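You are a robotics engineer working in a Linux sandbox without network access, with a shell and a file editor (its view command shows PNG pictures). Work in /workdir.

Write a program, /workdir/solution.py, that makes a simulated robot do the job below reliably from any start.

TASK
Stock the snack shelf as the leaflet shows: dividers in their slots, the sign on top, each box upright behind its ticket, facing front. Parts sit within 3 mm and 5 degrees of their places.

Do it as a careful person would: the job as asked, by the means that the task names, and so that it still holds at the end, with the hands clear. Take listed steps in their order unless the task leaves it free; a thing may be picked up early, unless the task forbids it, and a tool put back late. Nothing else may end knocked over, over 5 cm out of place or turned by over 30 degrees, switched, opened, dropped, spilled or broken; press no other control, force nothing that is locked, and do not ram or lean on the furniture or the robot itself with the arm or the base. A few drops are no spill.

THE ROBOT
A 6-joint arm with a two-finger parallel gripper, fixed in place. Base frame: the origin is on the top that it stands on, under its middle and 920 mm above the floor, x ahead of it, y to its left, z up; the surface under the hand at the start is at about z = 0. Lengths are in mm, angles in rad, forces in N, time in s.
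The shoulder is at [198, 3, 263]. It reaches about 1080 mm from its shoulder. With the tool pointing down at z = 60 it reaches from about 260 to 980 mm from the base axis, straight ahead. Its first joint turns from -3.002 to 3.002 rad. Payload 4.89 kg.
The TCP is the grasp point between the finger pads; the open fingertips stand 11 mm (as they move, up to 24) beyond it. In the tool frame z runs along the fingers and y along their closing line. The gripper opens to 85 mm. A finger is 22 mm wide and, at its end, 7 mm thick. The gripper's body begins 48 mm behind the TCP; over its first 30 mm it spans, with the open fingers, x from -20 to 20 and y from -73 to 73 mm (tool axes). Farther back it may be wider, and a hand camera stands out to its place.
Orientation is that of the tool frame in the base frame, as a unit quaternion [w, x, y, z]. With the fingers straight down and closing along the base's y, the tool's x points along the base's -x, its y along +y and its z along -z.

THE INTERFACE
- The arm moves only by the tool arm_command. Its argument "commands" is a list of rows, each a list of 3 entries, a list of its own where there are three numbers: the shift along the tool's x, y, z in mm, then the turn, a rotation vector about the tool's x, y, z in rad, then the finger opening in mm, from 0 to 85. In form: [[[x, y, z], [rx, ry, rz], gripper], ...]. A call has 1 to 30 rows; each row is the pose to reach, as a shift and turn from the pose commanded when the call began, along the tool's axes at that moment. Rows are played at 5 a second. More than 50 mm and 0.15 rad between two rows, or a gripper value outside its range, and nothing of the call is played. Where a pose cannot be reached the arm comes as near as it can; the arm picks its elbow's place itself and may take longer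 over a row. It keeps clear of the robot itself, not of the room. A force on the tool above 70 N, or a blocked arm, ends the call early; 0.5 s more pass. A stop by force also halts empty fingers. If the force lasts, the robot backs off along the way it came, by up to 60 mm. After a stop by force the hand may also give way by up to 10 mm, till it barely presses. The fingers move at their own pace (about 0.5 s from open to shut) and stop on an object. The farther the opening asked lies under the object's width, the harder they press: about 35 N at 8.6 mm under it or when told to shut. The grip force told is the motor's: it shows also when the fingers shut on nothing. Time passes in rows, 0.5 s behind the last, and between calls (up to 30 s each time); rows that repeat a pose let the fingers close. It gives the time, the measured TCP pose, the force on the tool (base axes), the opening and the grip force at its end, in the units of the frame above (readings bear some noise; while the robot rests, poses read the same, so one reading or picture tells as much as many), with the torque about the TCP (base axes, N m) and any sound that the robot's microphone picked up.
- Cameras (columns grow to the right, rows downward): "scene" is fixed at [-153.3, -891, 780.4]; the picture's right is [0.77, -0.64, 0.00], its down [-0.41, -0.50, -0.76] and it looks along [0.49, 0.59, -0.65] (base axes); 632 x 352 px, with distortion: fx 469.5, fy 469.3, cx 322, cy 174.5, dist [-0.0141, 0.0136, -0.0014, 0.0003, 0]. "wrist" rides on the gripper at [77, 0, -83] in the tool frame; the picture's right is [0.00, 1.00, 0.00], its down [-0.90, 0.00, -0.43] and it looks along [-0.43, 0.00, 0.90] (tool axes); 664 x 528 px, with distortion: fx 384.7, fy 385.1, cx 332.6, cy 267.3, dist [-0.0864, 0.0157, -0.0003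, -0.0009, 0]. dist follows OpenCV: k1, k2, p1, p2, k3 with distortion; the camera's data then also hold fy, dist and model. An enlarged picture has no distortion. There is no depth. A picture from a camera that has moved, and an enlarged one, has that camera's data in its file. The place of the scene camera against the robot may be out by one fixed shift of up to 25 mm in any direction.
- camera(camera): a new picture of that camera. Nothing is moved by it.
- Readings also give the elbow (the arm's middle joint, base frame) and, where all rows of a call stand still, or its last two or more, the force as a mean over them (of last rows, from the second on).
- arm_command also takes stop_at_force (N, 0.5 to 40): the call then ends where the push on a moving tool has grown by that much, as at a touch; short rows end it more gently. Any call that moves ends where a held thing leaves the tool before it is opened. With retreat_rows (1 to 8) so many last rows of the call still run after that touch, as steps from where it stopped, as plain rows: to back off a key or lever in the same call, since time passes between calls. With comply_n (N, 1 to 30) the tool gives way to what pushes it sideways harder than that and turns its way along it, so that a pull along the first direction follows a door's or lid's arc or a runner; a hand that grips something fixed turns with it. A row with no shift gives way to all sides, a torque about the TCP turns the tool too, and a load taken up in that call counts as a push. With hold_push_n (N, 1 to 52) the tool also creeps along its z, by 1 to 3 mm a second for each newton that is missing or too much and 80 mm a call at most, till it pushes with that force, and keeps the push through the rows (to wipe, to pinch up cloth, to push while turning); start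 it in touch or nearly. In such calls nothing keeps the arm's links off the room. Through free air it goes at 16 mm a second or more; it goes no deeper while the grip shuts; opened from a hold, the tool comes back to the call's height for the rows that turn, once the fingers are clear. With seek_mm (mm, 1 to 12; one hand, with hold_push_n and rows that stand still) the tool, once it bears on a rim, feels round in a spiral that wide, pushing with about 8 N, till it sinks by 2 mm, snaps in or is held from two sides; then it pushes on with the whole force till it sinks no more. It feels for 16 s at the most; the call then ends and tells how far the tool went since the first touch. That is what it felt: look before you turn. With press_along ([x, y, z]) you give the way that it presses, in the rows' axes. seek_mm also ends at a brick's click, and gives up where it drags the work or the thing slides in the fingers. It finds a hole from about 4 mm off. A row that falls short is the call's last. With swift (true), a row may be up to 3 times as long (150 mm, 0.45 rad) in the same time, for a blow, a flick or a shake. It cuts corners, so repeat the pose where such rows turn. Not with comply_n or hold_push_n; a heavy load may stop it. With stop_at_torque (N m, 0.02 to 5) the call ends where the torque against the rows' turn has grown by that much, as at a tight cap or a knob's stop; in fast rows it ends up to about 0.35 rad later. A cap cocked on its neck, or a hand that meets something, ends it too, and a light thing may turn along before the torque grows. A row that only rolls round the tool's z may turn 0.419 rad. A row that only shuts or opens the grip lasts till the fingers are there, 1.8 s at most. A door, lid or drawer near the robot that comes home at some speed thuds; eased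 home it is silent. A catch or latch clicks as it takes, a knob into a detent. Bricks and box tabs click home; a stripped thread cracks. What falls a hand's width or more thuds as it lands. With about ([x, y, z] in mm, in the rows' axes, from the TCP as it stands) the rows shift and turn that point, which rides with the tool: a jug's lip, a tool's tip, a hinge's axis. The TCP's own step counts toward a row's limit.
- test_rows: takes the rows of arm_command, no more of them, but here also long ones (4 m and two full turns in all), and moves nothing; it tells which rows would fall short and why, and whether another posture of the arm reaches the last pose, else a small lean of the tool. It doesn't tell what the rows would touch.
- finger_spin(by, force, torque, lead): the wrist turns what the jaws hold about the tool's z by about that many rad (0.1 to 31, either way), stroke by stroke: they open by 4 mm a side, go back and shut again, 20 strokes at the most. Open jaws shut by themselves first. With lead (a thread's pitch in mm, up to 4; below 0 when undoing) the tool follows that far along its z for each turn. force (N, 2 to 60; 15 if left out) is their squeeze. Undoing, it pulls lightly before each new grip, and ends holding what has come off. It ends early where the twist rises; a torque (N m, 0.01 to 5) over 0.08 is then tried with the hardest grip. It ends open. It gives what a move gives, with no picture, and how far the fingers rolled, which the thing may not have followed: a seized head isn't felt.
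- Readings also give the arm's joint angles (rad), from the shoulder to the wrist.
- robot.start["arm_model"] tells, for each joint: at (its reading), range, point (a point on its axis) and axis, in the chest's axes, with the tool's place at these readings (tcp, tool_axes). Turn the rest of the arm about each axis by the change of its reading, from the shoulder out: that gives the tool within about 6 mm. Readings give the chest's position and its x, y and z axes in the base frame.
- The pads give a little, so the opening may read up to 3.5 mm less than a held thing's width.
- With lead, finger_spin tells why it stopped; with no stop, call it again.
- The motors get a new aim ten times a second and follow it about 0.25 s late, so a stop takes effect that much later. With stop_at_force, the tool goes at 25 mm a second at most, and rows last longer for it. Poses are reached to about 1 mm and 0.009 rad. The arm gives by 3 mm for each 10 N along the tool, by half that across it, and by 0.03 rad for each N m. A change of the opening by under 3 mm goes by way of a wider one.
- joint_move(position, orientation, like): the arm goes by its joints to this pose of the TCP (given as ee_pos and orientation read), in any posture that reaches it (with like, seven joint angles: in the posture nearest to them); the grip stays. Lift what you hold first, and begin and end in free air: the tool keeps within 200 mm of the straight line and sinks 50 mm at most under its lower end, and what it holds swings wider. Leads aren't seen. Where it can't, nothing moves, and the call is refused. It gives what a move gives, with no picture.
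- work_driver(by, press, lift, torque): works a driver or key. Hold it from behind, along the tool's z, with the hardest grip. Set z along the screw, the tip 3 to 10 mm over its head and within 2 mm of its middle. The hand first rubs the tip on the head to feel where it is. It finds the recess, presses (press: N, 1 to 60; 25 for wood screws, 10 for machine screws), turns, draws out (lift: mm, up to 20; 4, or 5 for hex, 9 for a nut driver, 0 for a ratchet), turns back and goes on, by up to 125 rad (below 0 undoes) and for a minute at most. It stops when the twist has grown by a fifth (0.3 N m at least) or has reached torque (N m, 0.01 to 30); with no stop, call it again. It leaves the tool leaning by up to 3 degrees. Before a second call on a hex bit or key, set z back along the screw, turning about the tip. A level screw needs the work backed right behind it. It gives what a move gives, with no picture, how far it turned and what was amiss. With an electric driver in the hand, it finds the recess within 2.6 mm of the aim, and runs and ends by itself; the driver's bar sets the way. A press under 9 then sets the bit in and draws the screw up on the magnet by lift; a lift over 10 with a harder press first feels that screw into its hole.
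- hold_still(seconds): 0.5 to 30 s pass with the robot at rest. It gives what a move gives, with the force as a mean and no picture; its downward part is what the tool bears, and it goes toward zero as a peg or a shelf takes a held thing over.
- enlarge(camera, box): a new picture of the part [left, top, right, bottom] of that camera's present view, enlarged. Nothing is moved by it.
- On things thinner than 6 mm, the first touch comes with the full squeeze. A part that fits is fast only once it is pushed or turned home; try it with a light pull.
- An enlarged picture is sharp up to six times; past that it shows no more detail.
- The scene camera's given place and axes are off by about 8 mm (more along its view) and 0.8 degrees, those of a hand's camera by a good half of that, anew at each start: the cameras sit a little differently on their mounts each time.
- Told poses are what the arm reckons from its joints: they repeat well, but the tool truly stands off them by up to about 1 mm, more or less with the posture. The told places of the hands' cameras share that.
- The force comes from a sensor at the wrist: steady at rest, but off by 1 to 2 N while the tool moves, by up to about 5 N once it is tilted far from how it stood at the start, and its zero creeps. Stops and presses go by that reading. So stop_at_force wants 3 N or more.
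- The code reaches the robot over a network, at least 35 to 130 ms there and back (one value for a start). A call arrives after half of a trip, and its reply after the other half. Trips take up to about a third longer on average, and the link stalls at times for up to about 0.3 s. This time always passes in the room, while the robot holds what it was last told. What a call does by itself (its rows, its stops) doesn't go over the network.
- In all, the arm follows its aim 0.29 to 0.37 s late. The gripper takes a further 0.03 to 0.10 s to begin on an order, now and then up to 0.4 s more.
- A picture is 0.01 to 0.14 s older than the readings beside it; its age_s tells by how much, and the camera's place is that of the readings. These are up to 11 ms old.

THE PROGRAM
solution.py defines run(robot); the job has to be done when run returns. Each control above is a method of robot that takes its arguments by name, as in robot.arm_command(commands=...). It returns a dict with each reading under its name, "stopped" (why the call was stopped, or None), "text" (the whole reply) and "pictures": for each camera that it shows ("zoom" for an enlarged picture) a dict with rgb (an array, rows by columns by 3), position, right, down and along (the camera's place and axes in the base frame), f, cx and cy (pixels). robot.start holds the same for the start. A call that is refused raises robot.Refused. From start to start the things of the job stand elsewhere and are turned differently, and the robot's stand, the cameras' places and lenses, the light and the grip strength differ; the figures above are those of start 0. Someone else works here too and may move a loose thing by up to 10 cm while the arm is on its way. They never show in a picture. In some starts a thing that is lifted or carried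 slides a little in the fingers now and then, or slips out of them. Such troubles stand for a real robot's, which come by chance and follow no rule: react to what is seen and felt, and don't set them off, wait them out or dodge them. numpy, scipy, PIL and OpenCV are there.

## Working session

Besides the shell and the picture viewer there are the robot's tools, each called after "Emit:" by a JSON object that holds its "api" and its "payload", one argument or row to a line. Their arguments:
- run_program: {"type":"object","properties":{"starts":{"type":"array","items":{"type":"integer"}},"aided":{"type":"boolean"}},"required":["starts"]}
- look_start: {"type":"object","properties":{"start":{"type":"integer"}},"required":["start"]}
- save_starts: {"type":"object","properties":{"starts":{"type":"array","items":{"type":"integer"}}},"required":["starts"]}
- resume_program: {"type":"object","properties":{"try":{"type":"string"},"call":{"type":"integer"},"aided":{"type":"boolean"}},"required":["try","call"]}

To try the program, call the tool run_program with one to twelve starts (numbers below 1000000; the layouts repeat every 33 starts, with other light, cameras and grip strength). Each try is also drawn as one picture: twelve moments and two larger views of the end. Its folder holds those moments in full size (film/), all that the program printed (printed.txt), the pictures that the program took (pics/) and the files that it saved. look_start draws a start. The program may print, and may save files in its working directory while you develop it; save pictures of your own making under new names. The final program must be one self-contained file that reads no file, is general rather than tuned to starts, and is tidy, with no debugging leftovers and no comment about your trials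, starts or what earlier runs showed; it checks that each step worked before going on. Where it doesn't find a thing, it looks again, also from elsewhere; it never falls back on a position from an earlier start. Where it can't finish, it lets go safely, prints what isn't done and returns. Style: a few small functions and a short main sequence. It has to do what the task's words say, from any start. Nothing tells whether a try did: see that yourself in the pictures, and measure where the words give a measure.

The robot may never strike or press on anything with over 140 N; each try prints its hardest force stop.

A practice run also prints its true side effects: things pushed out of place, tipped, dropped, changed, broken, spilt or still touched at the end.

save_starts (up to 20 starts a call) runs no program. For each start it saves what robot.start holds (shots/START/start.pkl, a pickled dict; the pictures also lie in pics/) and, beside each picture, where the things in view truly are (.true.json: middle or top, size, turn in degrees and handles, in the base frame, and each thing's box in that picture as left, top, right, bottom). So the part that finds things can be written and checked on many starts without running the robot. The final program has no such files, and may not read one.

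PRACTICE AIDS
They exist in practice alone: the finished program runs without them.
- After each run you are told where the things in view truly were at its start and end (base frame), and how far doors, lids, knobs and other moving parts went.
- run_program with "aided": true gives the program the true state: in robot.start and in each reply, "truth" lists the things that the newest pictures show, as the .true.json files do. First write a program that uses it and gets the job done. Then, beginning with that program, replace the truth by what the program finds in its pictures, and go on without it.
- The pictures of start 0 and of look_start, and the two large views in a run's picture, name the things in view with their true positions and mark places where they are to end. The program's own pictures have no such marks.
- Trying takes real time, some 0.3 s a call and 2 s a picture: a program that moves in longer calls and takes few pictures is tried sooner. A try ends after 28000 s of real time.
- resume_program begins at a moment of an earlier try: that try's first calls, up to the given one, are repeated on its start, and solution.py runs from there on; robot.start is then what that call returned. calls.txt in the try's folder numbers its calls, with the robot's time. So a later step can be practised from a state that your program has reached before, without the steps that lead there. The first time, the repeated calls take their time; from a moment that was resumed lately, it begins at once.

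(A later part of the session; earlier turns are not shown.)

Emit:
{"api": "run_program", "payload": {
  "starts": [0,1,2,9,11,14,25,26,27,28,30,5],
  "aided": true
}}

```text
start 0: the program ran to its end; ended at 45 s after 61 calls; force stops 0; side effects: none; picture: runs/009_start0/film.png
truly, at the start (base frame, mm): stepped snack shelf middle [328.0, -171.0, 56.0], turned 86.0 degrees; gummy box middle [300.0, 230.0, 34.0], turned -20.0 degrees; shelf divider middle [296.0, 189.0, 30.0], turned -96.0 degrees; mint box middle [362.0, 131.0, 39.0], turned -95.0 degrees; shelf divider middle [293.0, 159.0, 30.0], turned -96.0 degrees; toffee box middle [434.0, 124.0, 37.0], turned -94.0 degrees; shelf divider middle [288.0, -512.0, 30.0], turned -91.0 degrees; fig roll box middle [361.0, -463.0, 41.0], turned -94.0 degrees; shelf divider middle [289.0, -482.0, 30.0], turned -91.0 degrees; almond box middle [359.0, -577.0, 38.0], turned -90.0 degrees; pretzel box middle [445.0, 238.0, 54.0], turned -97.0 degrees; shelf divider middle [290.0, 130.0, 30.0], turned -96.0 degrees; wafer box middle [373.0, 245.0, 52.0], turned -99.0 degrees; shelf divider middle [287.0, 100.0, 30.0], turned -96.0 degrees; cocoa box middle [431.0, -578.0, 56.0], turned -89.0 degrees; shelf divider middle [290.0, -452.0, 30.0], turned -91.0 degrees
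truly, at the end (base frame, mm): stepped snack shelf middle [328.0, -171.0, 56.0], turned 86.0 degrees; gummy box middle [300.0, 230.0, 34.0], turned -20.0 degrees; shelf divider middle [296.0, 189.0, 30.0], turned -96.0 degrees; mint box middle [362.0, 131.0, 39.0], turned -95.0 degrees; shelf divider middle [293.0, 159.0, 30.0], turned -96.0 degrees; toffee box middle [434.0, 124.0, 37.0], turned -94.0 degrees; shelf divider middle [288.0, -512.0, 30.0], turned -91.0 degrees; fig roll box middle [361.0, -463.0, 41.0], turned -94.0 degrees; shelf divider middle [289.0, -482.0, 30.0], turned -91.0 degrees; almond box middle [359.0, -577.0, 38.0], turned -90.0 degrees; pretzel box middle [445.0, 238.0, 54.0], turned -97.0 degrees; shelf divider middle [290.0, 130.0, 30.0], turned -96.0 degrees; wafer box middle [373.0, 245.0, 52.0], turned -99.0 degrees; shelf divider middle [287.0, 100.0, 30.0], turned -96.0 degrees; cocoa box middle [431.0, -578.0, 56.0], turned -89.0 degrees; shelf divider middle [290.0, -452.0, 30.0], turned -91.0 degrees
1.1 [ 204.  -400.8  340. ] err [-0.1  0.1 -0.6] [0.002 0.    0.   ] F [-0.1, 0.2, -0.9] w 85.2 0.0
SKIP [-160.74946736 -441.65553177  340.        ] would fall short: row 3, 4 (row 3: the arm would meet the robot's body; short by 16.0 mm and 0.035 rad; no clear posture reaches the last pose from here; it does with the tool turned by [0.087, 0.244, 0.0] rad about the base axes)
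35.5 [ 355.1 -213.   230. ] err [-0.3  0.1 -0.3] [ 0.004 -0.002 -0.003] F [0.1, 0.2, 0.1] w 85.2 0.1
38.9 [404.8 -76.1 230. ] err [0.3 0.1 0.1] [ 0.004 -0.001 -0.   ] F [-1.2, 0.1, -0.1] w 85.2 0.0
40.9 [ 390.9 -275.6  230. ] err [ 0.4 -0.8 -0.3] [-0.002 -0.003 -0.001] F [-0.3, 0.4, 0.5] w 85.2 0.1
44.4 [ 360.7 -133.2  230. ] err [ 0.4 -0.9 -0.2] [-0.001 -0.001 -0.   ] F [-0.1, -0.7, -0.4] w 85.2 0.0

start 1: the program ran to its end; ended at 51 s after 65 calls; force stops 0; side effects: none; picture: runs/009_start1/film.png
truly, at the start (base frame, mm): stepped snack shelf middle [277.0, 185.0, 56.0], turned -49.0 degrees; gummy box middle [-52.0, 458.0, 34.0], turned -40.0 degrees; shelf divider middle [3.0, 409.0, 30.0], turned -42.0 degrees; mint box middle [89.0, 428.0, 39.0], turned -41.0 degrees; shelf divider middle [25.0, 389.0, 30.0], turned -42.0 degrees; toffee box middle [129.0, 480.0, 37.0], turned -123.0 degrees; shelf divider middle [502.0, -96.0, 30.0], turned -43.0 degrees; fig roll box middle [513.0, -8.0, 41.0], turned -46.0 degrees; shelf divider middle [480.0, -76.0, 30.0], turned -43.0 degrees; almond box middle [597.0, -85.0, 38.0], turned -42.0 degrees; pretzel box middle [69.0, 557.0, 54.0], turned 150.0 degrees; shelf divider middle [48.0, 368.0, 30.0], turned -42.0 degrees; wafer box middle [-2.0, 493.0, 52.0], turned -71.0 degrees; shelf divider middle [70.0, 348.0, 30.0], turned -42.0 degrees; cocoa box middle [646.0, -32.0, 56.0], turned -41.0 degrees; shelf divider middle [458.0, -55.0, 30.0], turned -43.0 degrees
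truly, at the end (base frame, mm): stepped snack shelf middle [277.0, 185.0, 56.0], turned -49.0 degrees; gummy box middle [-52.0, 458.0, 34.0], turned -40.0 degrees; shelf divider middle [3.0, 409.0, 30.0], turned -42.0 degrees; mint box middle [89.0, 428.0, 39.0], turned -41.0 degrees; shelf divider middle [25.0, 389.0, 30.0], turned -42.0 degrees; toffee box middle [129.0, 480.0, 37.0], turned -123.0 degrees; shelf divider middle [502.0, -96.0, 30.0], turned -43.0 degrees; fig roll box middle [513.0, -8.0, 41.0], turned -46.0 degrees; shelf divider middle [480.0, -76.0, 30.0], turned -43.0 degrees; almond box middle [597.0, -85.0, 38.0], turned -42.0 degrees; pretzel box middle [69.0, 557.0, 54.0], turned 150.0 degrees; shelf divider middle [48.0, 368.0, 30.0], turned -42.0 degrees; wafer box middle [-2.0, 493.0, 52.0], turned -71.0 degrees; shelf divider middle [70.0, 348.0, 30.0], turned -42.0 degrees; cocoa box middle [646.0, -32.0, 56.0], turned -41.0 degrees; shelf divider middle [458.0, -55.0, 30.0], turned -43.0 degrees
1.0 [346.7 518.6 340. ] err [ 0.   0.  -0.3] [0. 0. 0.] F [-0.2, 0.0, 0.1] w 85.2 0.0
SKIP [-160.74946736 -441.65553177  340.        ] would fall short: row 2, 3 (row 2: the arm would meet the robot's body; short by 6.0 mm and 0.017 rad; no clear posture reaches the last pose from here; it does with the tool turned by [0.087, 0.244, 0.0] rad about the base axes)
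42.1 [325.9 174.5 230. ] err [-0.3 -0.3  0. ] [ 0.002 -0.001 -0.006] F [-0.3, 0.1, 0.2] w 85.2 0.0
45.4 [264.2 306.4 230. ] err [-0.3  0.1  0.2] [ 0.004 -0.002 -0.004] F [0.0, -0.1, -0.3] w 85.2 0.0
47.4 [395.4 155.5 230. ] err [ 0.5 -0.6  0.2] [-0.001 -0.002  0.002] F [-0.3, 0.6, 0.4] w 85.2 0.0
50.6 [273.4 234.9 230. ] err [-0.3 -0.3  0. ] [-0.001 -0.002  0.003] F [0.0, 0.3, -0.2] w 85.2 0.0

start 2: the program ran to its end; ended at 46 s after 62 calls; force stops 0; side effects: none; picture: runs/009_start2/film.png
truly, at the start (base frame, mm): stepped snack shelf middle [358.0, 43.0, 56.0], turned -91.0 degrees; gummy box middle [292.0, 507.0, 34.0], turned 78.0 degrees; fig roll box middle [357.0, -277.0, 41.0], turned -90.0 degrees; almond box middle [381.0, -392.0, 38.0], turned -74.0 degrees; wafer box middle [372.0, 491.0, 52.0], turned -38.0 degrees; cocoa box middle [435.0, -387.0, 56.0], turned -85.0 degrees; shelf divider middle [285.0, -272.0, 30.0], turned -87.0 degrees; oat box middle [292.0, -406.0, 50.0], turned -85.0 degrees; shelf divider middle [283.0, -242.0, 30.0], turned -87.0 degrees; cheese bite box middle [429.0, -274.0, 54.0], turned -88.0 degrees; header sign middle [495.0, 423.0, 77.0], turned -89.0 degrees; snack shelf leaflet middle [583.0, -379.0, 133.0], turned -90.0 degrees; stock tray middle [355.0, -334.0, 8.0], turned -87.0 degrees; can of tuna middle [167.0, -145.0, 19.0], turned -90.0 degrees; kettle corn box middle [834.0, 5.0, 425.0], turned -4.0 degrees; sponge middle [170.0, -295.0, 16.0]
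truly, at the end (base frame, mm): stepped snack shelf middle [358.0, 43.0, 56.0], turned -91.0 degrees; gummy box middle [292.0, 507.0, 34.0], turned 78.0 degrees; fig roll box middle [357.0, -277.0, 41.0], turned -90.0 degrees; shelf divider middle [286.0, -302.0, 30.0], turned -87.0 degrees; wafer box middle [372.0, 491.0, 52.0], turned -38.0 degrees; cocoa box middle [435.0, -387.0, 56.0], turned -85.0 degrees; shelf divider middle [285.0, -272.0, 30.0], turned -87.0 degrees; oat box middle [292.0, -406.0, 50.0], turned -85.0 degrees; shelf divider middle [283.0, -242.0, 30.0], turned -87.0 degrees; cheese bite box middle [429.0, -274.0, 54.0], turned -88.0 degrees; header sign middle [495.0, 423.0, 77.0], turned -89.0 degrees; snack bar middle [150.0, 50.0, 11.0], turned -85.0 degrees; can of tuna middle [167.0, -145.0, 19.0], turned -90.0 degrees
1.3 [ 474.8 -146.2  340. ] err [ 0.   0.3 -0.1] [0. 0. 0.] F [0.3, 0.3, -0.2] w 85.1 0.1
SKIP [-138.31341746 -449.18748708  340.        ] would fall short: row 6 (row 6: the arm would meet the robot's body; short by 28.0 mm and 0.052 rad; no clear posture reaches the last pose from here; it does with the tool turned by [0.07, 0.244, 0.0] rad about the base axes)
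SKIP [-160.74946736 -441.65553177  340.        ] would fall short: row 5, 6 (row 5: the arm would meet the robot's body; short by 8.0 mm and 0.017 rad; no clear posture reaches the last pose from here; it does with the tool turned by [0.087, 0.244, 0.0] rad about the base axes)
37.0 [387.3   2.5 230. ] err [ 0.4 -0.3 -0.1] [ 0.001 -0.004  0.002] F [0.2, 0.7, -0.1] w 85.1 0.0
40.4 [429.7 141.8 230. ] err [-0.2 -0.2  0.1] [ 0.003 -0.003  0.001] F [0.5, 0.3, -0.5] w 85.1 0.1
42.3 [426.2 -58.2 230. ] err [-0.2 -0.3 -0.4] [-0.003 -0.003  0.   ] F [-0.1, 1.6, -1.0] w 85.1 0.0
45.7 [388.7  82.5 230. ] err [ 0.  -0.4  0.1] [-0.    -0.006 -0.002] F [0.1, 0.4, -0.2] w 85.1 0.0

start 9: the program ran to its end; ended at 47 s after 63 calls; force stops 0; side effects: none; picture: runs/009_start9/film.png
truly, at the start (base frame, mm): stepped snack shelf middle [391.0, 33.0, 56.0], turned -89.0 degrees; gummy box middle [233.0, 487.0, 34.0], turned 158.0 degrees; shelf divider middle [233.0, 396.0, 30.0], turned -87.0 degrees; mint box middle [307.0, 348.0, 39.0], turned -86.0 degrees; shelf divider middle [234.0, 366.0, 30.0], turned -87.0 degrees; toffee box middle [379.0, 351.0, 37.0], turned -85.0 degrees; shelf divider middle [286.0, -339.0, 30.0], turned -90.0 degrees; fig roll box middle [351.0, -277.0, 41.0], turned 103.0 degrees; shelf divider middle [286.0, -309.0, 30.0], turned -90.0 degrees; almond box middle [363.0, -417.0, 38.0], turned 126.0 degrees; pretzel box middle [374.0, 465.0, 54.0], turned -88.0 degrees; shelf divider middle [235.0, 336.0, 30.0], turned -87.0 degrees; wafer box middle [302.0, 462.0, 52.0], turned -90.0 degrees; shelf divider middle [237.0, 306.0, 30.0], turned -87.0 degrees; cocoa box middle [430.0, -402.0, 56.0], turned -88.0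 degrees; shelf divider middle [286.0, -279.0, 30.0], turned -90.0 degrees
truly, at the end (base frame, mm): stepped snack shelf middle [391.0, 33.0, 56.0], turned -89.0 degrees; gummy box middle [233.0, 487.0, 34.0], turned 158.0 degrees; shelf divider middle [233.0, 396.0, 30.0], turned -87.0 degrees; mint box middle [307.0, 348.0, 39.0], turned -86.0 degrees; shelf divider middle [234.0, 366.0, 30.0], turned -87.0 degrees; toffee box middle [379.0, 351.0, 37.0], turned -85.0 degrees; shelf divider middle [286.0, -339.0, 30.0], turned -90.0 degrees; fig roll box middle [351.0, -277.0, 41.0], turned 103.0 degrees; shelf divider middle [286.0, -309.0, 30.0], turned -90.0 degrees; almond box middle [363.0, -417.0, 38.0], turned 126.0 degrees; pretzel box middle [374.0, 465.0, 54.0], turned -88.0 degrees; shelf divider middle [235.0, 336.0, 30.0], turned -87.0 degrees; wafer box middle [302.0, 462.0, 52.0], turned -90.0 degrees; shelf divider middle [237.0, 306.0, 30.0], turned -87.0 degrees; cocoa box middle [430.0, -402.0, 56.0], turned -88.0 degrees; shelf divider middle [286.0, -279.0, 30.0], turned -90.0 degrees
1.2 [ 474.9 -103.6  340. ] err [-0.1  0.4 -0.4] [ 0.002  0.    -0.   ] F [0.2, 0.2, -0.2] w 85.2 0.0
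SKIP [-160.74946736 -441.65553177  340.        ] would fall short: row 1, 2 (row 1: the arm would meet the robot's body; short by 20.0 mm and 0.035 rad; no clear posture reaches the last pose from here; it does with the tool turned by [0.087, 0.244, 0.0] rad about the base axes)
37.6 [421.7  -6.5 230. ] err [0.2 0.4 0.3] [ 0.    -0.003 -0.002] F [-0.2, 0.2, 0.2] w 85.2 0.2
40.9 [459.2 134.2 230. ] err [0.1 0.2 0. ] [0.005 0.005 0.   ] F [-0.5, 0.4, 0.2] w 85.2 0.0
43.1 [462.7 -65.8 230. ] err [ 0.1 -0.3 -0.2] [ 0.001 -0.001 -0.001] F [-0.4, -0.2, -0.1] w 85.2 0.1
46.4 [420.3  73.5 230. ] err [ 0.3 -0.5 -0.2] [-0.003 -0.003  0.   ] F [0.6, 0.4, -0.8] w 85.2 0.1

start 11: the program ran to its end; ended at 46 s after 63 calls; force stops 0; side effects: none; picture: runs/009_start11/film.png
truly, at the start (base frame, mm): stepped snack shelf middle [340.0, 25.0, 56.0], turned -83.0 degrees; gummy box middle [290.0, 471.0, 34.0], turned -96.0 degrees; shelf divider middle [280.0, 397.0, 30.0], turned -98.0 degrees; mint box middle [345.0, 337.0, 39.0], turned -97.0 degrees; shelf divider middle [276.0, 368.0, 30.0], turned -98.0 degrees; toffee box middle [422.0, 342.0, 37.0], turned 126.0 degrees; shelf divider middle [284.0, -343.0, 30.0], turned -87.0 degrees; fig roll box middle [354.0, -289.0, 41.0], turned -90.0 degrees; shelf divider middle [283.0, -313.0, 30.0], turned -87.0 degrees; almond box middle [359.0, -403.0, 38.0], turned -86.0 degrees; pretzel box middle [431.0, 440.0, 54.0], turned -99.0 degrees; shelf divider middle [272.0, 338.0, 30.0], turned -98.0 degrees; wafer box middle [360.0, 450.0, 52.0], turned -101.0 degrees; shelf divider middle [268.0, 308.0, 30.0], turned -98.0 degrees; cocoa box middle [431.0, -399.0, 56.0], turned -85.0 degrees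; shelf divider middle [281.0, -283.0, 30.0], turned -87.0 degrees
truly, at the end (base frame, mm): stepped snack shelf middle [340.0, 25.0, 56.0], turned -83.0 degrees; gummy box middle [290.0, 471.0, 34.0], turned -96.0 degrees; shelf divider middle [280.0, 397.0, 30.0], turned -98.0 degrees; mint box middle [345.0, 337.0, 39.0], turned -97.0 degrees; shelf divider middle [276.0, 368.0, 30.0], turned -98.0 degrees; toffee box middle [422.0, 342.0, 37.0], turned 126.0 degrees; shelf divider middle [284.0, -343.0, 30.0], turned -87.0 degrees; fig roll box middle [354.0, -289.0, 41.0], turned -90.0 degrees; shelf divider middle [283.0, -313.0, 30.0], turned -87.0 degrees; almond box middle [359.0, -403.0, 38.0], turned -86.0 degrees; pretzel box middle [431.0, 440.0, 54.0], turned -99.0 degrees; shelf divider middle [272.0, 338.0, 30.0], turned -98.0 degrees; wafer box middle [360.0, 450.0, 52.0], turned -101.0 degrees; shelf divider middle [268.0, 308.0, 30.0], turned -98.0 degrees; cocoa box middle [431.0, -399.0, 56.0], turned -85.0 degrees; shelf divider middle [281.0, -283.0, 30.0], turned -87.0 degrees
1.0 [ 618.1 -128.7  340. ] err [-0.1  0.   0.2] [0. 0. 0.] F [0.0, -0.1, 0.1] w 85.3 0.0
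SKIP [-160.74946736 -441.65553177  340.        ] would fall short: row 1, 2 (row 1: the arm would meet the robot's body; short by 17.0 mm and 0.035 rad; no clear posture reaches the last pose from here; it does with the tool turned by [0.087, 0.244, 0.0] rad about the base axes)
36.9 [374.7 -11.  230. ] err [ 0.  -0.2  0.3] [ 0.    -0.003 -0.001] F [-0.3, 0.5, -0.2] w 85.3 0.0
40.2 [397.3 132.8 230. ] err [ 0.4 -0.3 -0.2] [0.003 0.001 0.001] F [1.0, -0.6, 0.2] w 85.3 0.1
42.2 [421.7 -65.7 230. ] err [ 0.2 -0.2  0.1] [-0.002 -0.001  0.002] F [-0.3, 0.2, 0.8] w 85.3 0.0
45.5 [364.9  68.4 230. ] err [-0.   0.   0.7] [ 0.001 -0.001  0.002] F [-0.4, -0.2, 0.6] w 85.3 0.1

start 14: the program ran to its end; ended at 49 s after 65 calls; force stops 0; side effects: none; picture: runs/009_start14/film.png
truly, at the start (base frame, mm): stepped snack shelf middle [345.0, 28.0, 56.0], turned -85.0 degrees; gummy box middle [268.0, 432.0, 34.0], turned 164.0 degrees; shelf divider middle [270.0, 380.0, 30.0], turned -94.0 degrees; mint box middle [339.0, 325.0, 39.0], turned -93.0 degrees; shelf divider middle [268.0, 351.0, 30.0], turned -94.0 degrees; toffee box middle [410.0, 320.0, 37.0], turned -92.0 degrees; shelf divider middle [279.0, -338.0, 30.0], turned -93.0 degrees; fig roll box middle [335.0, -306.0, 41.0], turned 86.0 degrees; shelf divider middle [280.0, -308.0, 30.0], turned -93.0 degrees; almond box middle [348.0, -405.0, 38.0], turned -92.0 degrees; pretzel box middle [418.0, 434.0, 54.0], turned -95.0 degrees; shelf divider middle [266.0, 321.0, 30.0], turned -94.0 degrees; wafer box middle [346.0, 439.0, 52.0], turned -97.0 degrees; shelf divider middle [264.0, 291.0, 30.0], turned -94.0 degrees; cocoa box middle [419.0, -408.0, 56.0], turned -91.0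 degrees; shelf divider middle [282.0, -278.0, 30.0], turned -93.0 degrees
truly, at the end (base frame, mm): stepped snack shelf middle [345.0, 28.0, 56.0], turned -85.0 degrees; gummy box middle [268.0, 432.0, 34.0], turned 164.0 degrees; shelf divider middle [270.0, 380.0, 30.0], turned -94.0 degrees; mint box middle [339.0, 325.0, 39.0], turned -93.0 degrees; shelf divider middle [268.0, 351.0, 30.0], turned -94.0 degrees; toffee box middle [410.0, 320.0, 37.0], turned -92.0 degrees; shelf divider middle [279.0, -338.0, 30.0], turned -93.0 degrees; fig roll box middle [335.0, -306.0, 41.0], turned 86.0 degrees; shelf divider middle [280.0, -308.0, 30.0], turned -93.0 degrees; almond box middle [348.0, -405.0, 38.0], turned -92.0 degrees; pretzel box middle [418.0, 434.0, 54.0], turned -95.0 degrees; shelf divider middle [266.0, 321.0, 30.0], turned -94.0 degrees; wafer box middle [346.0, 439.0, 52.0], turned -97.0 degrees; shelf divider middle [264.0, 291.0, 30.0], turned -94.0 degrees; cocoa box middle [419.0, -408.0, 56.0], turned -91.0 degrees; shelf divider middle [282.0, -278.0, 30.0], turned -93.0 degrees
1.0 [592.  198.2 340. ] err [-0.3 -0.1  0.1] [0. 0. 0.] F [-0.5, -0.1, 0.1] w 85.3 0.1
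SKIP [-160.74946736 -441.65553177  340.        ] would fall short: row 1, 2 (row 1: the arm would meet the robot's body; short by 16.0 mm and 0.035 rad; no clear posture reaches the last pose from here; it does with the tool turned by [0.087, 0.244, 0.0] rad about the base axes)
40.1 [378.4  -9.2 230. ] err [-0.4 -0.1 -0. ] [ 0.002 -0.007 -0.002] F [0.2, -0.2, 0.6] w 85.3 0.0
43.4 [406.  133.7 230. ] err [0.1 0.1 0.4] [-0.002  0.001  0.006] F [-0.3, -0.9, -0.8] w 85.3 0.2
45.3 [423.4 -65.5 230. ] err [-0.5 -0.1 -0.1] [-0.008  0.001  0.003] F [-0.1, 0.2, -0.7] w 85.3 0.0
48.5 [371.4  70.5 230. ] err [-0.1  0.3  0.3] [ 0.001 -0.001  0.004] F [0.2, -0.4, 0.2] w 85.3 0.0

start 25: the program ran to its end; ended at 43 s after 63 calls; force stops 0; side effects: none; picture: runs/009_start25/film.png
truly, at the start (base frame, mm): stepped snack shelf middle [322.0, -167.0, 56.0], turned -89.0 degrees; gummy box middle [299.0, 257.0, 34.0], turned -148.0 degrees; shelf divider middle [302.0, 206.0, 30.0], turned -96.0 degrees; mint box middle [368.0, 147.0, 39.0], turned -95.0 degrees; shelf divider middle [299.0, 176.0, 30.0], turned -96.0 degrees; toffee box middle [440.0, 140.0, 37.0], turned -94.0 degrees; shelf divider middle [282.0, -542.0, 30.0], turned -92.0 degrees; fig roll box middle [356.0, -494.0, 41.0], turned -95.0 degrees; shelf divider middle [283.0, -512.0, 30.0], turned -92.0 degrees; almond box middle [351.0, -608.0, 38.0], turned -91.0 degrees; pretzel box middle [466.0, 234.0, 54.0], turned -104.0 degrees; shelf divider middle [296.0, 146.0, 30.0], turned -96.0 degrees; wafer box middle [380.0, 261.0, 52.0], turned -99.0 degrees; shelf divider middle [292.0, 116.0, 30.0], turned -96.0 degrees; cocoa box middle [423.0, -611.0, 56.0], turned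 -90.0 degrees; shelf divider middle [284.0, -482.0, 30.0], turned -92.0 degrees
truly, at the end (base frame, mm): stepped snack shelf middle [322.0, -167.0, 56.0], turned -89.0 degrees; gummy box middle [299.0, 257.0, 34.0], turned -148.0 degrees; shelf divider middle [302.0, 206.0, 30.0], turned -96.0 degrees; mint box middle [368.0, 147.0, 39.0], turned -95.0 degrees; shelf divider middle [299.0, 176.0, 30.0], turned -96.0 degrees; toffee box middle [440.0, 140.0, 37.0], turned -94.0 degrees; shelf divider middle [282.0, -542.0, 30.0], turned -92.0 degrees; fig roll box middle [356.0, -494.0, 41.0], turned -95.0 degrees; shelf divider middle [283.0, -512.0, 30.0], turned -92.0 degrees; almond box middle [351.0, -608.0, 38.0], turned -91.0 degrees; pretzel box middle [466.0, 234.0, 54.0], turned -104.0 degrees; shelf divider middle [296.0, 146.0, 30.0], turned -96.0 degrees; wafer box middle [380.0, 261.0, 52.0], turned -99.0 degrees; shelf divider middle [292.0, 116.0, 30.0], turned -96.0 degrees; cocoa box middle [423.0, -611.0, 56.0], turned -90.0 degrees; shelf divider middle [284.0, -482.0, 30.0], turned -92.0 degrees
0.9 [ 333.8 -303.7  340. ] err [-0.1  0.1  0.2] [0. 0. 0.] F [0.0, -0.2, -0.1] w 85.1 0.1
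SKIP [-160.74946736 -441.65553177  340.        ] would fall short: row 1, 2 (row 1: the arm would meet the robot's body; short by 18.0 mm and 0.035 rad; no clear posture reaches the last pose from here; it does with the tool turned by [0.087, 0.244, 0.0] rad about the base axes)
34.6 [ 352.7 -206.5  230. ] err [ 0.  -0.  -0.2] [ 0.003 -0.006 -0.002] F [0.2, -0.3, 0.1] w 85.1 0.0
37.8 [390.2 -65.8 230. ] err [0.1 0.2 0.3] [0.002 0.003 0.004] F [-0.1, 0.0, -1.0] w 85.1 0.1
39.6 [ 393.7 -265.8  230. ] err [-0.2 -0.4  0. ] [-0.001  0.003  0.001] F [-0.2, 0.3, -0.9] w 85.1 0.0
42.8 [ 351.3 -126.5  230. ] err [ 0.4 -0.1 -0.1] [-0.001  0.001  0.   ] F [-0.1, -0.4, 0.3] w 85.1 0.1

start 26: the program ran to its end; ended at 46 s after 61 calls; force stops 0; side effects: none; picture: runs/009_start26/film.png
truly, at the start (base frame, mm): stepped snack shelf middle [288.0, 182.0, 56.0], turned -51.0 degrees; gummy box middle [-31.0, 442.0, 34.0], turned -158.0 degrees; shelf divider middle [-5.0, 409.0, 30.0], turned -49.0 degrees; mint box middle [95.0, 422.0, 39.0], turned 133.0 degrees; shelf divider middle [15.0, 386.0, 30.0], turned -49.0 degrees; toffee box middle [138.0, 465.0, 37.0], turned -47.0 degrees; shelf divider middle [511.0, -119.0, 30.0], turned -43.0 degrees; fig roll box middle [523.0, -31.0, 41.0], turned -46.0 degrees; shelf divider middle [490.0, -98.0, 30.0], turned -43.0 degrees; almond box middle [607.0, -109.0, 38.0], turned -42.0 degrees; pretzel box middle [63.0, 551.0, 54.0], turned -50.0 degrees; shelf divider middle [34.0, 364.0, 30.0], turned -49.0 degrees; wafer box middle [9.0, 504.0, 52.0], turned -52.0 degrees; shelf divider middle [54.0, 341.0, 30.0], turned -49.0 degrees; cocoa box middle [656.0, -56.0, 56.0], turned -41.0 degrees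; shelf divider middle [468.0, -78.0, 30.0], turned -43.0 degrees
truly, at the end (base frame, mm): stepped snack shelf middle [288.0, 182.0, 56.0], turned -51.0 degrees; gummy box middle [-31.0, 442.0, 34.0], turned -158.0 degrees; shelf divider middle [-5.0, 409.0, 30.0], turned -49.0 degrees; mint box middle [95.0, 422.0, 39.0], turned 133.0 degrees; shelf divider middle [15.0, 386.0, 30.0], turned -49.0 degrees; toffee box middle [138.0, 465.0, 37.0], turned -47.0 degrees; shelf divider middle [511.0, -119.0, 30.0], turned -43.0 degrees; fig roll box middle [523.0, -31.0, 41.0], turned -46.0 degrees; shelf divider middle [490.0, -98.0, 30.0], turned -43.0 degrees; almond box middle [607.0, -109.0, 38.0], turned -42.0 degrees; pretzel box middle [63.0, 551.0, 54.0], turned -50.0 degrees; shelf divider middle [34.0, 364.0, 30.0], turned -49.0 degrees; wafer box middle [9.0, 504.0, 52.0], turned -52.0 degrees; shelf divider middle [54.0, 341.0, 30.0], turned -49.0 degrees; cocoa box middle [656.0, -56.0, 56.0], turned -41.0 degrees; shelf divider middle [468.0, -78.0, 30.0], turned -43.0 degrees
1.1 [582.7  29.5 340. ] err [-0.2 -0.3  0.1] [ 0.    -0.002  0.   ] F [0.0, 0.0, -0.2] w 85.3 0.0
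SKIP [-160.74946736 -441.65553177  340.        ] would fall short: row 4, 5 (row 4: the arm would meet the robot's body; short by 14.0 mm and 0.035 rad; no clear posture reaches the last pose from here; it does with the tool turned by [0.087, 0.244, 0.0] rad about the base axes)
36.9 [336.5 169.8 230. ] err [ 0.2 -0.3  0.1] [ 0.004 -0.006  0.001] F [0.2, 0.2, -0.1] w 85.3 0.0
40.3 [279.5 303.8 230. ] err [ 0.2 -0.5 -0.1] [-0.002  0.    -0.001] F [-0.5, -0.8, -1.5] w 85.3 0.1
42.3 [405.3 148.3 230. ] err [ 0.3 -0.3 -0.1] [-0.003 -0.001 -0.003] F [-0.9, -0.8, -1.3] w 85.3 0.1
45.8 [286.1 232.  230. ] err [ 0.6 -0.7 -0.5] [-0.004  0.002  0.001] F [0.4, -0.2, -0.1] w 85.3 0.0

start 27: the program ran to its end; ended at 47 s after 65 calls; force stops 0; side effects: none; picture: runs/009_start27/film.png
truly, at the start (base frame, mm): stepped snack shelf middle [351.0, -26.0, 56.0], turned -83.0 degrees; gummy box middle [249.0, 397.0, 34.0], turned -77.0 degrees; shelf divider middle [262.0, 324.0, 30.0], turned -79.0 degrees; mint box middle [343.0, 288.0, 39.0], turned -78.0 degrees; shelf divider middle [268.0, 295.0, 30.0], turned -79.0 degrees; toffee box middle [414.0, 284.0, 37.0], turned 42.0 degrees; shelf divider middle [272.0, -377.0, 30.0], turned -92.0 degrees; fig roll box middle [346.0, -328.0, 41.0], turned -95.0 degrees; shelf divider middle [273.0, -347.0, 30.0], turned -92.0 degrees; almond box middle [342.0, -442.0, 38.0], turned -91.0 degrees; pretzel box middle [392.0, 413.0, 54.0], turned -80.0 degrees; shelf divider middle [273.0, 265.0, 30.0], turned -79.0 degrees; wafer box middle [325.0, 386.0, 52.0], turned -162.0 degrees; shelf divider middle [279.0, 236.0, 30.0], turned -79.0 degrees; cocoa box middle [414.0, -445.0, 56.0], turned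 -90.0 degrees; shelf divider middle [274.0, -317.0, 30.0], turned -92.0 degrees
truly, at the end (base frame, mm): stepped snack shelf middle [351.0, -26.0, 56.0], turned -83.0 degrees; gummy box middle [249.0, 397.0, 34.0], turned -77.0 degrees; mint box middle [343.0, 288.0, 39.0], turned -78.0 degrees; shelf divider middle [268.0, 295.0, 30.0], turned -79.0 degrees; toffee box middle [414.0, 284.0, 37.0], turned 42.0 degrees; shelf divider middle [272.0, -377.0, 30.0], turned -92.0 degrees; fig roll box middle [346.0, -328.0, 41.0], turned -95.0 degrees; shelf divider middle [273.0, -347.0, 30.0], turned -92.0 degrees; almond box middle [342.0, -442.0, 38.0], turned -91.0 degrees; shelf divider middle [279.0, 236.0, 30.0], turned -79.0 degrees; cocoa box middle [414.0, -445.0, 56.0], turned -90.0 degrees; shelf divider middle [274.0, -317.0, 30.0], turned -92.0 degrees; oat box middle [281.0, -466.0, 50.0], turned 147.0 degrees; shelf divider middle [275.0, -287.0, 30.0], turned -92.0 degrees; cheese bite box middle [418.0, -331.0, 54.0], turned -93.0 degrees; header sign middle [462.0, 368.0, 77.0], turned -79.0 degrees
1.1 [506.8 149.1 340. ] err [-0.1  0.2 -0.3] [0. 0. 0.] F [0.3, 0.7, -0.2] w 85.2 0.1
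SKIP [-160.74946736 -441.65553177  340.        ] would fall short: row 1, 2 (row 1: the arm would meet the robot's body; short by 24.0 mm and 0.052 rad; no clear posture reaches the last pose from here; it does with the tool turned by [0.087, 0.244, 0.0] rad about the base axes)
38.2 [385.7 -62.  230. ] err [ 0.6  0.4 -0.1] [ 0.001 -0.008 -0.004] F [0.2, 0.4, 0.1] w 85.2 0.0
41.4 [408.3  81.8 230. ] err [ 0.1 -0.1 -0.4] [ 0.005  0.002 -0.001] F [-0.5, -0.1, -0.7] w 85.2 0.0
43.2 [ 432.7 -116.7  230. ] err [-0.3 -0.2  0. ] [-0.001 -0.001 -0.002] F [0.6, 0.0, -0.5] w 85.2 0.0
46.4 [375.9  17.4 230. ] err [ 0.4 -0.3 -0.7] [0.004 0.002 0.001] F [-0.4, -0.3, -0.3] w 85.2 0.0

start 28: the program ran to its end; ended at 46 s after 65 calls; force stops 0; side effects: none; picture: runs/009_start28/film.png
truly, at the start (base frame, mm): stepped snack shelf middle [341.0, 26.0, 56.0], turned -89.0 degrees; gummy box middle [245.0, 481.0, 34.0], turned -93.0 degrees; shelf divider middle [238.0, 407.0, 30.0], turned -95.0 degrees; mint box middle [305.0, 350.0, 39.0], turned -94.0 degrees; shelf divider middle [235.0, 377.0, 30.0], turned -95.0 degrees; toffee box middle [379.0, 359.0, 37.0], turned 173.0 degrees; shelf divider middle [283.0, -334.0, 30.0], turned -85.0 degrees; fig roll box middle [351.0, -277.0, 41.0], turned -88.0 degrees; shelf divider middle [281.0, -304.0, 30.0], turned -85.0 degrees; almond box middle [360.0, -391.0, 38.0], turned -84.0 degrees; pretzel box middle [387.0, 456.0, 54.0], turned -96.0 degrees; shelf divider middle [232.0, 348.0, 30.0], turned -95.0 degrees; wafer box middle [307.0, 474.0, 52.0], turned 175.0 degrees; shelf divider middle [230.0, 318.0, 30.0], turned -95.0 degrees; cocoa box middle [432.0, -385.0, 56.0], turned -83.0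 degrees; shelf divider middle [278.0, -274.0, 30.0], turned -85.0 degrees
truly, at the end (base frame, mm): stepped snack shelf middle [341.0, 26.0, 56.0], turned -89.0 degrees; gummy box middle [245.0, 481.0, 34.0], turned -93.0 degrees; shelf divider middle [238.0, 407.0, 30.0], turned -95.0 degrees; mint box middle [305.0, 350.0, 39.0], turned -94.0 degrees; shelf divider middle [235.0, 377.0, 30.0], turned -95.0 degrees; toffee box middle [379.0, 359.0, 37.0], turned 173.0 degrees; shelf divider middle [283.0, -334.0, 30.0], turned -85.0 degrees; fig roll box middle [351.0, -277.0, 41.0], turned -88.0 degrees; shelf divider middle [281.0, -304.0, 30.0], turned -85.0 degrees; almond box middle [360.0, -391.0, 38.0], turned -84.0 degrees; pretzel box middle [387.0, 456.0, 54.0], turned -96.0 degrees; shelf divider middle [232.0, 348.0, 30.0], turned -95.0 degrees; wafer box middle [307.0, 474.0, 52.0], turned 175.0 degrees; shelf divider middle [230.0, 318.0, 30.0], turned -95.0 degrees; cocoa box middle [432.0, -385.0, 56.0], turned -83.0 degrees; shelf divider middle [278.0, -274.0, 30.0], turned -85.0 degrees
0.9 [426.  270.5 340. ] err [-0.2 -0.1  0. ] [ 0.    -0.002  0.   ] F [0.0, 0.5, -0.3] w 85.1 0.1
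SKIP [-160.74946736 -441.65553177  340.        ] would fall short: row 4, 5 (row 4: the arm would meet the robot's body; short by 15.0 mm and 0.035 rad; no clear posture reaches the last pose from here; it does with the tool turned by [0.087, 0.244, 0.0] rad about the base axes)
38.0 [371.7 -13.5 230. ] err [ 0.6 -0.3 -0.2] [ 0.    -0.003 -0.002] F [0.4, 0.8, -0.1] w 85.1 0.0
41.2 [409.2 127.2 230. ] err [ 0.3 -0.5 -0.3] [-0.002 -0.001  0.003] F [0.4, 1.2, -0.6] w 85.1 0.1
43.0 [412.7 -72.8 230. ] err [-0.   0.2 -0.1] [-0.007 -0.001 -0.   ] F [0.3, 1.3, -0.7] w 85.1 0.0
46.3 [370.3  66.5 230. ] err [ 0.1  0.1 -0.4] [-0.003 -0.    -0.002] F [0.2, 0.1, 0.2] w 85.1 0.0

start 30: the program ran to its end; ended at 44 s after 61 calls; force stops 0; side effects: none; picture: runs/009_start30/film.png
truly, at the start (base frame, mm): stepped snack shelf middle [387.0, 32.0, 56.0], turned -89.0 degrees; gummy box middle [284.0, 469.0, 34.0], turned -86.0 degrees; shelf divider middle [286.0, 395.0, 30.0], turned -88.0 degrees; mint box middle [359.0, 346.0, 39.0], turned -87.0 degrees; shelf divider middle [286.0, 365.0, 30.0], turned -88.0 degrees; toffee box middle [431.0, 348.0, 37.0], turned -86.0 degrees; shelf divider middle [283.0, -319.0, 30.0], turned -88.0 degrees; fig roll box middle [353.0, -266.0, 41.0], turned -91.0 degrees; shelf divider middle [282.0, -289.0, 30.0], turned -88.0 degrees; almond box middle [362.0, -364.0, 38.0], turned 72.0 degrees; pretzel box middle [428.0, 462.0, 54.0], turned -89.0 degrees; shelf divider middle [287.0, 335.0, 30.0], turned -88.0 degrees; wafer box middle [356.0, 460.0, 52.0], turned -91.0 degrees; shelf divider middle [288.0, 305.0, 30.0], turned -88.0 degrees; cocoa box middle [429.0, -377.0, 56.0], turned -86.0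 degrees; shelf divider middle [281.0, -259.0, 30.0], turned -88.0 degrees
truly, at the end (base frame, mm): stepped snack shelf middle [387.0, 32.0, 56.0], turned -89.0 degrees; gummy box middle [284.0, 469.0, 34.0], turned -86.0 degrees; shelf divider middle [286.0, 395.0, 30.0], turned -88.0 degrees; mint box middle [359.0, 346.0, 39.0], turned -87.0 degrees; shelf divider middle [286.0, 365.0, 30.0], turned -88.0 degrees; toffee box middle [431.0, 348.0, 37.0], turned -86.0 degrees; shelf divider middle [283.0, -319.0, 30.0], turned -88.0 degrees; fig roll box middle [353.0, -266.0, 41.0], turned -91.0 degrees; shelf divider middle [282.0, -289.0, 30.0], turned -88.0 degrees; almond box middle [362.0, -364.0, 38.0], turned 72.0 degrees; pretzel box middle [428.0, 462.0, 54.0], turned -89.0 degrees; shelf divider middle [287.0, 335.0, 30.0], turned -88.0 degrees; wafer box middle [356.0, 460.0, 52.0], turned -91.0 degrees; shelf divider middle [288.0, 305.0, 30.0], turned -88.0 degrees; cocoa box middle [429.0, -377.0, 56.0], turned -86.0 degrees; shelf divider middle [281.0, -259.0, 30.0], turned -88.0 degrees
0.9 [ 505.3 -208.   340. ] err [ 0.1  0.2 -0.2] [0.    0.002 0.   ] F [0.2, -0.2, 0.9] w 85.2 0.1
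SKIP [-160.74946736 -441.65553177  340.        ] would fall short: row 4, 5 (row 4: the arm would meet the robot's body; short by 7.0 mm and 0.017 rad; no clear posture reaches the last pose from here; it does with the tool turned by [0.087, 0.244, 0.0] rad about the base axes)
35.6 [417.7  -7.5 230. ] err [-0.5  0.4 -0.2] [ 0.004 -0.001  0.   ] F [0.0, 0.5, 0.4] w 85.2 0.0
38.8 [455.2 133.2 230. ] err [-0.6  0.3  0.1] [ 0.001 -0.001 -0.003] F [0.1, -0.2, 0.1] w 85.2 0.1
40.6 [458.7 -66.8 230. ] err [-0.4 -0.1  0.6] [-0.003  0.003  0.001] F [0.5, 0.5, -0.8] w 85.2 0.0
43.9 [416.3  72.5 230. ] err [-0.6  0.2  0.2] [-0.001  0.001 -0.002] F [0.9, 0.3, 0.3] w 85.2 0.1

start 5: the program ran to its end; ended at 44 s after 61 calls; force stops 0; side effects: none; picture: runs/009_start5/film.png
truly, at the start (base frame, mm): stepped snack shelf middle [369.0, -13.0, 56.0], turned -89.0 degrees; gummy box middle [316.0, 429.0, 34.0], turned -91.0 degrees; shelf divider middle [311.0, 355.0, 30.0], turned -93.0 degrees; mint box middle [380.0, 300.0, 39.0], turned -92.0 degrees; shelf divider middle [310.0, 325.0, 30.0], turned -93.0 degrees; shelf divider middle [277.0, -348.0, 30.0], turned -92.0 degrees; fig roll box middle [351.0, -300.0, 41.0], turned -95.0 degrees; shelf divider middle [278.0, -318.0, 30.0], turned -92.0 degrees; almond box middle [339.0, -425.0, 38.0], turned -122.0 degrees; pretzel box middle [459.0, 409.0, 54.0], turned -94.0 degrees; shelf divider middle [308.0, 295.0, 30.0], turned -93.0 degrees; wafer box middle [406.0, 417.0, 52.0], turned 88.0 degrees; shelf divider middle [306.0, 265.0, 30.0], turned -93.0 degrees; cocoa box middle [419.0, -417.0, 56.0], turned -90.0 degrees; shelf divider middle [280.0, -288.0, 30.0], turned -92.0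 degrees; oat box middle [275.0, -422.0, 50.0], turned -90.0 degrees
truly, at the end (base frame, mm): stepped snack shelf middle [369.0, -13.0, 56.0], turned -89.0 degrees; gummy box middle [316.0, 429.0, 34.0], turned -91.0 degrees; shelf divider middle [311.0, 355.0, 30.0], turned -93.0 degrees; mint box middle [380.0, 300.0, 39.0], turned -92.0 degrees; shelf divider middle [310.0, 325.0, 30.0], turned -93.0 degrees; shelf divider middle [277.0, -348.0, 30.0], turned -92.0 degrees; fig roll box middle [351.0, -300.0, 41.0], turned -95.0 degrees; shelf divider middle [278.0, -318.0, 30.0], turned -92.0 degrees; almond box middle [339.0, -425.0, 38.0], turned -122.0 degrees; pretzel box middle [459.0, 409.0, 54.0], turned -94.0 degrees; shelf divider middle [308.0, 295.0, 30.0], turned -93.0 degrees; wafer box middle [406.0, 417.0, 52.0], turned 88.0 degrees; shelf divider middle [306.0, 265.0, 30.0], turned -93.0 degrees; cocoa box middle [419.0, -417.0, 56.0], turned -90.0 degrees; shelf divider middle [280.0, -288.0, 30.0], turned -92.0 degrees; oat box middle [275.0, -422.0, 50.0], turned -90.0 degrees
1.0 [ 458.  -388.6  340. ] err [-0.3  0.1 -0.2] [0.002 0.    0.   ] F [-0.4, 0.5, -1.1] w 85.1 0.1
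SKIP [-160.74946736 -441.65553177  340.        ] would fall short: row 1, 2 (row 1: the arm would meet the robot's body; short by 11.0 mm and 0.017 rad; no clear posture reaches the last pose from here; it does with the tool turned by [0.087, 0.244, 0.0] rad about the base axes)
34.9 [399.7 -52.5 230. ] err [-0.2 -0.1 -0.6] [ 0.003 -0.006  0.   ] F [0.2, 0.7, -0.1] w 85.1 0.1
38.3 [437.2  88.2 230. ] err [-0.2 -0.3 -0.4] [0.005 0.001 0.   ] F [0.3, 0.2, 0.0] w 85.1 0.0
40.2 [ 440.7 -111.8  230. ] err [-0.2 -0.6 -0.4] [-0.001 -0.001 -0.003] F [0.2, 1.2, 0.2] w 85.1 0.1
43.5 [398.3  27.5 230. ] err [ 0.1 -0.1 -0.3] [0.    0.    0.002] F [0.1, -0.1, -0.2] w 85.1 0.1
```

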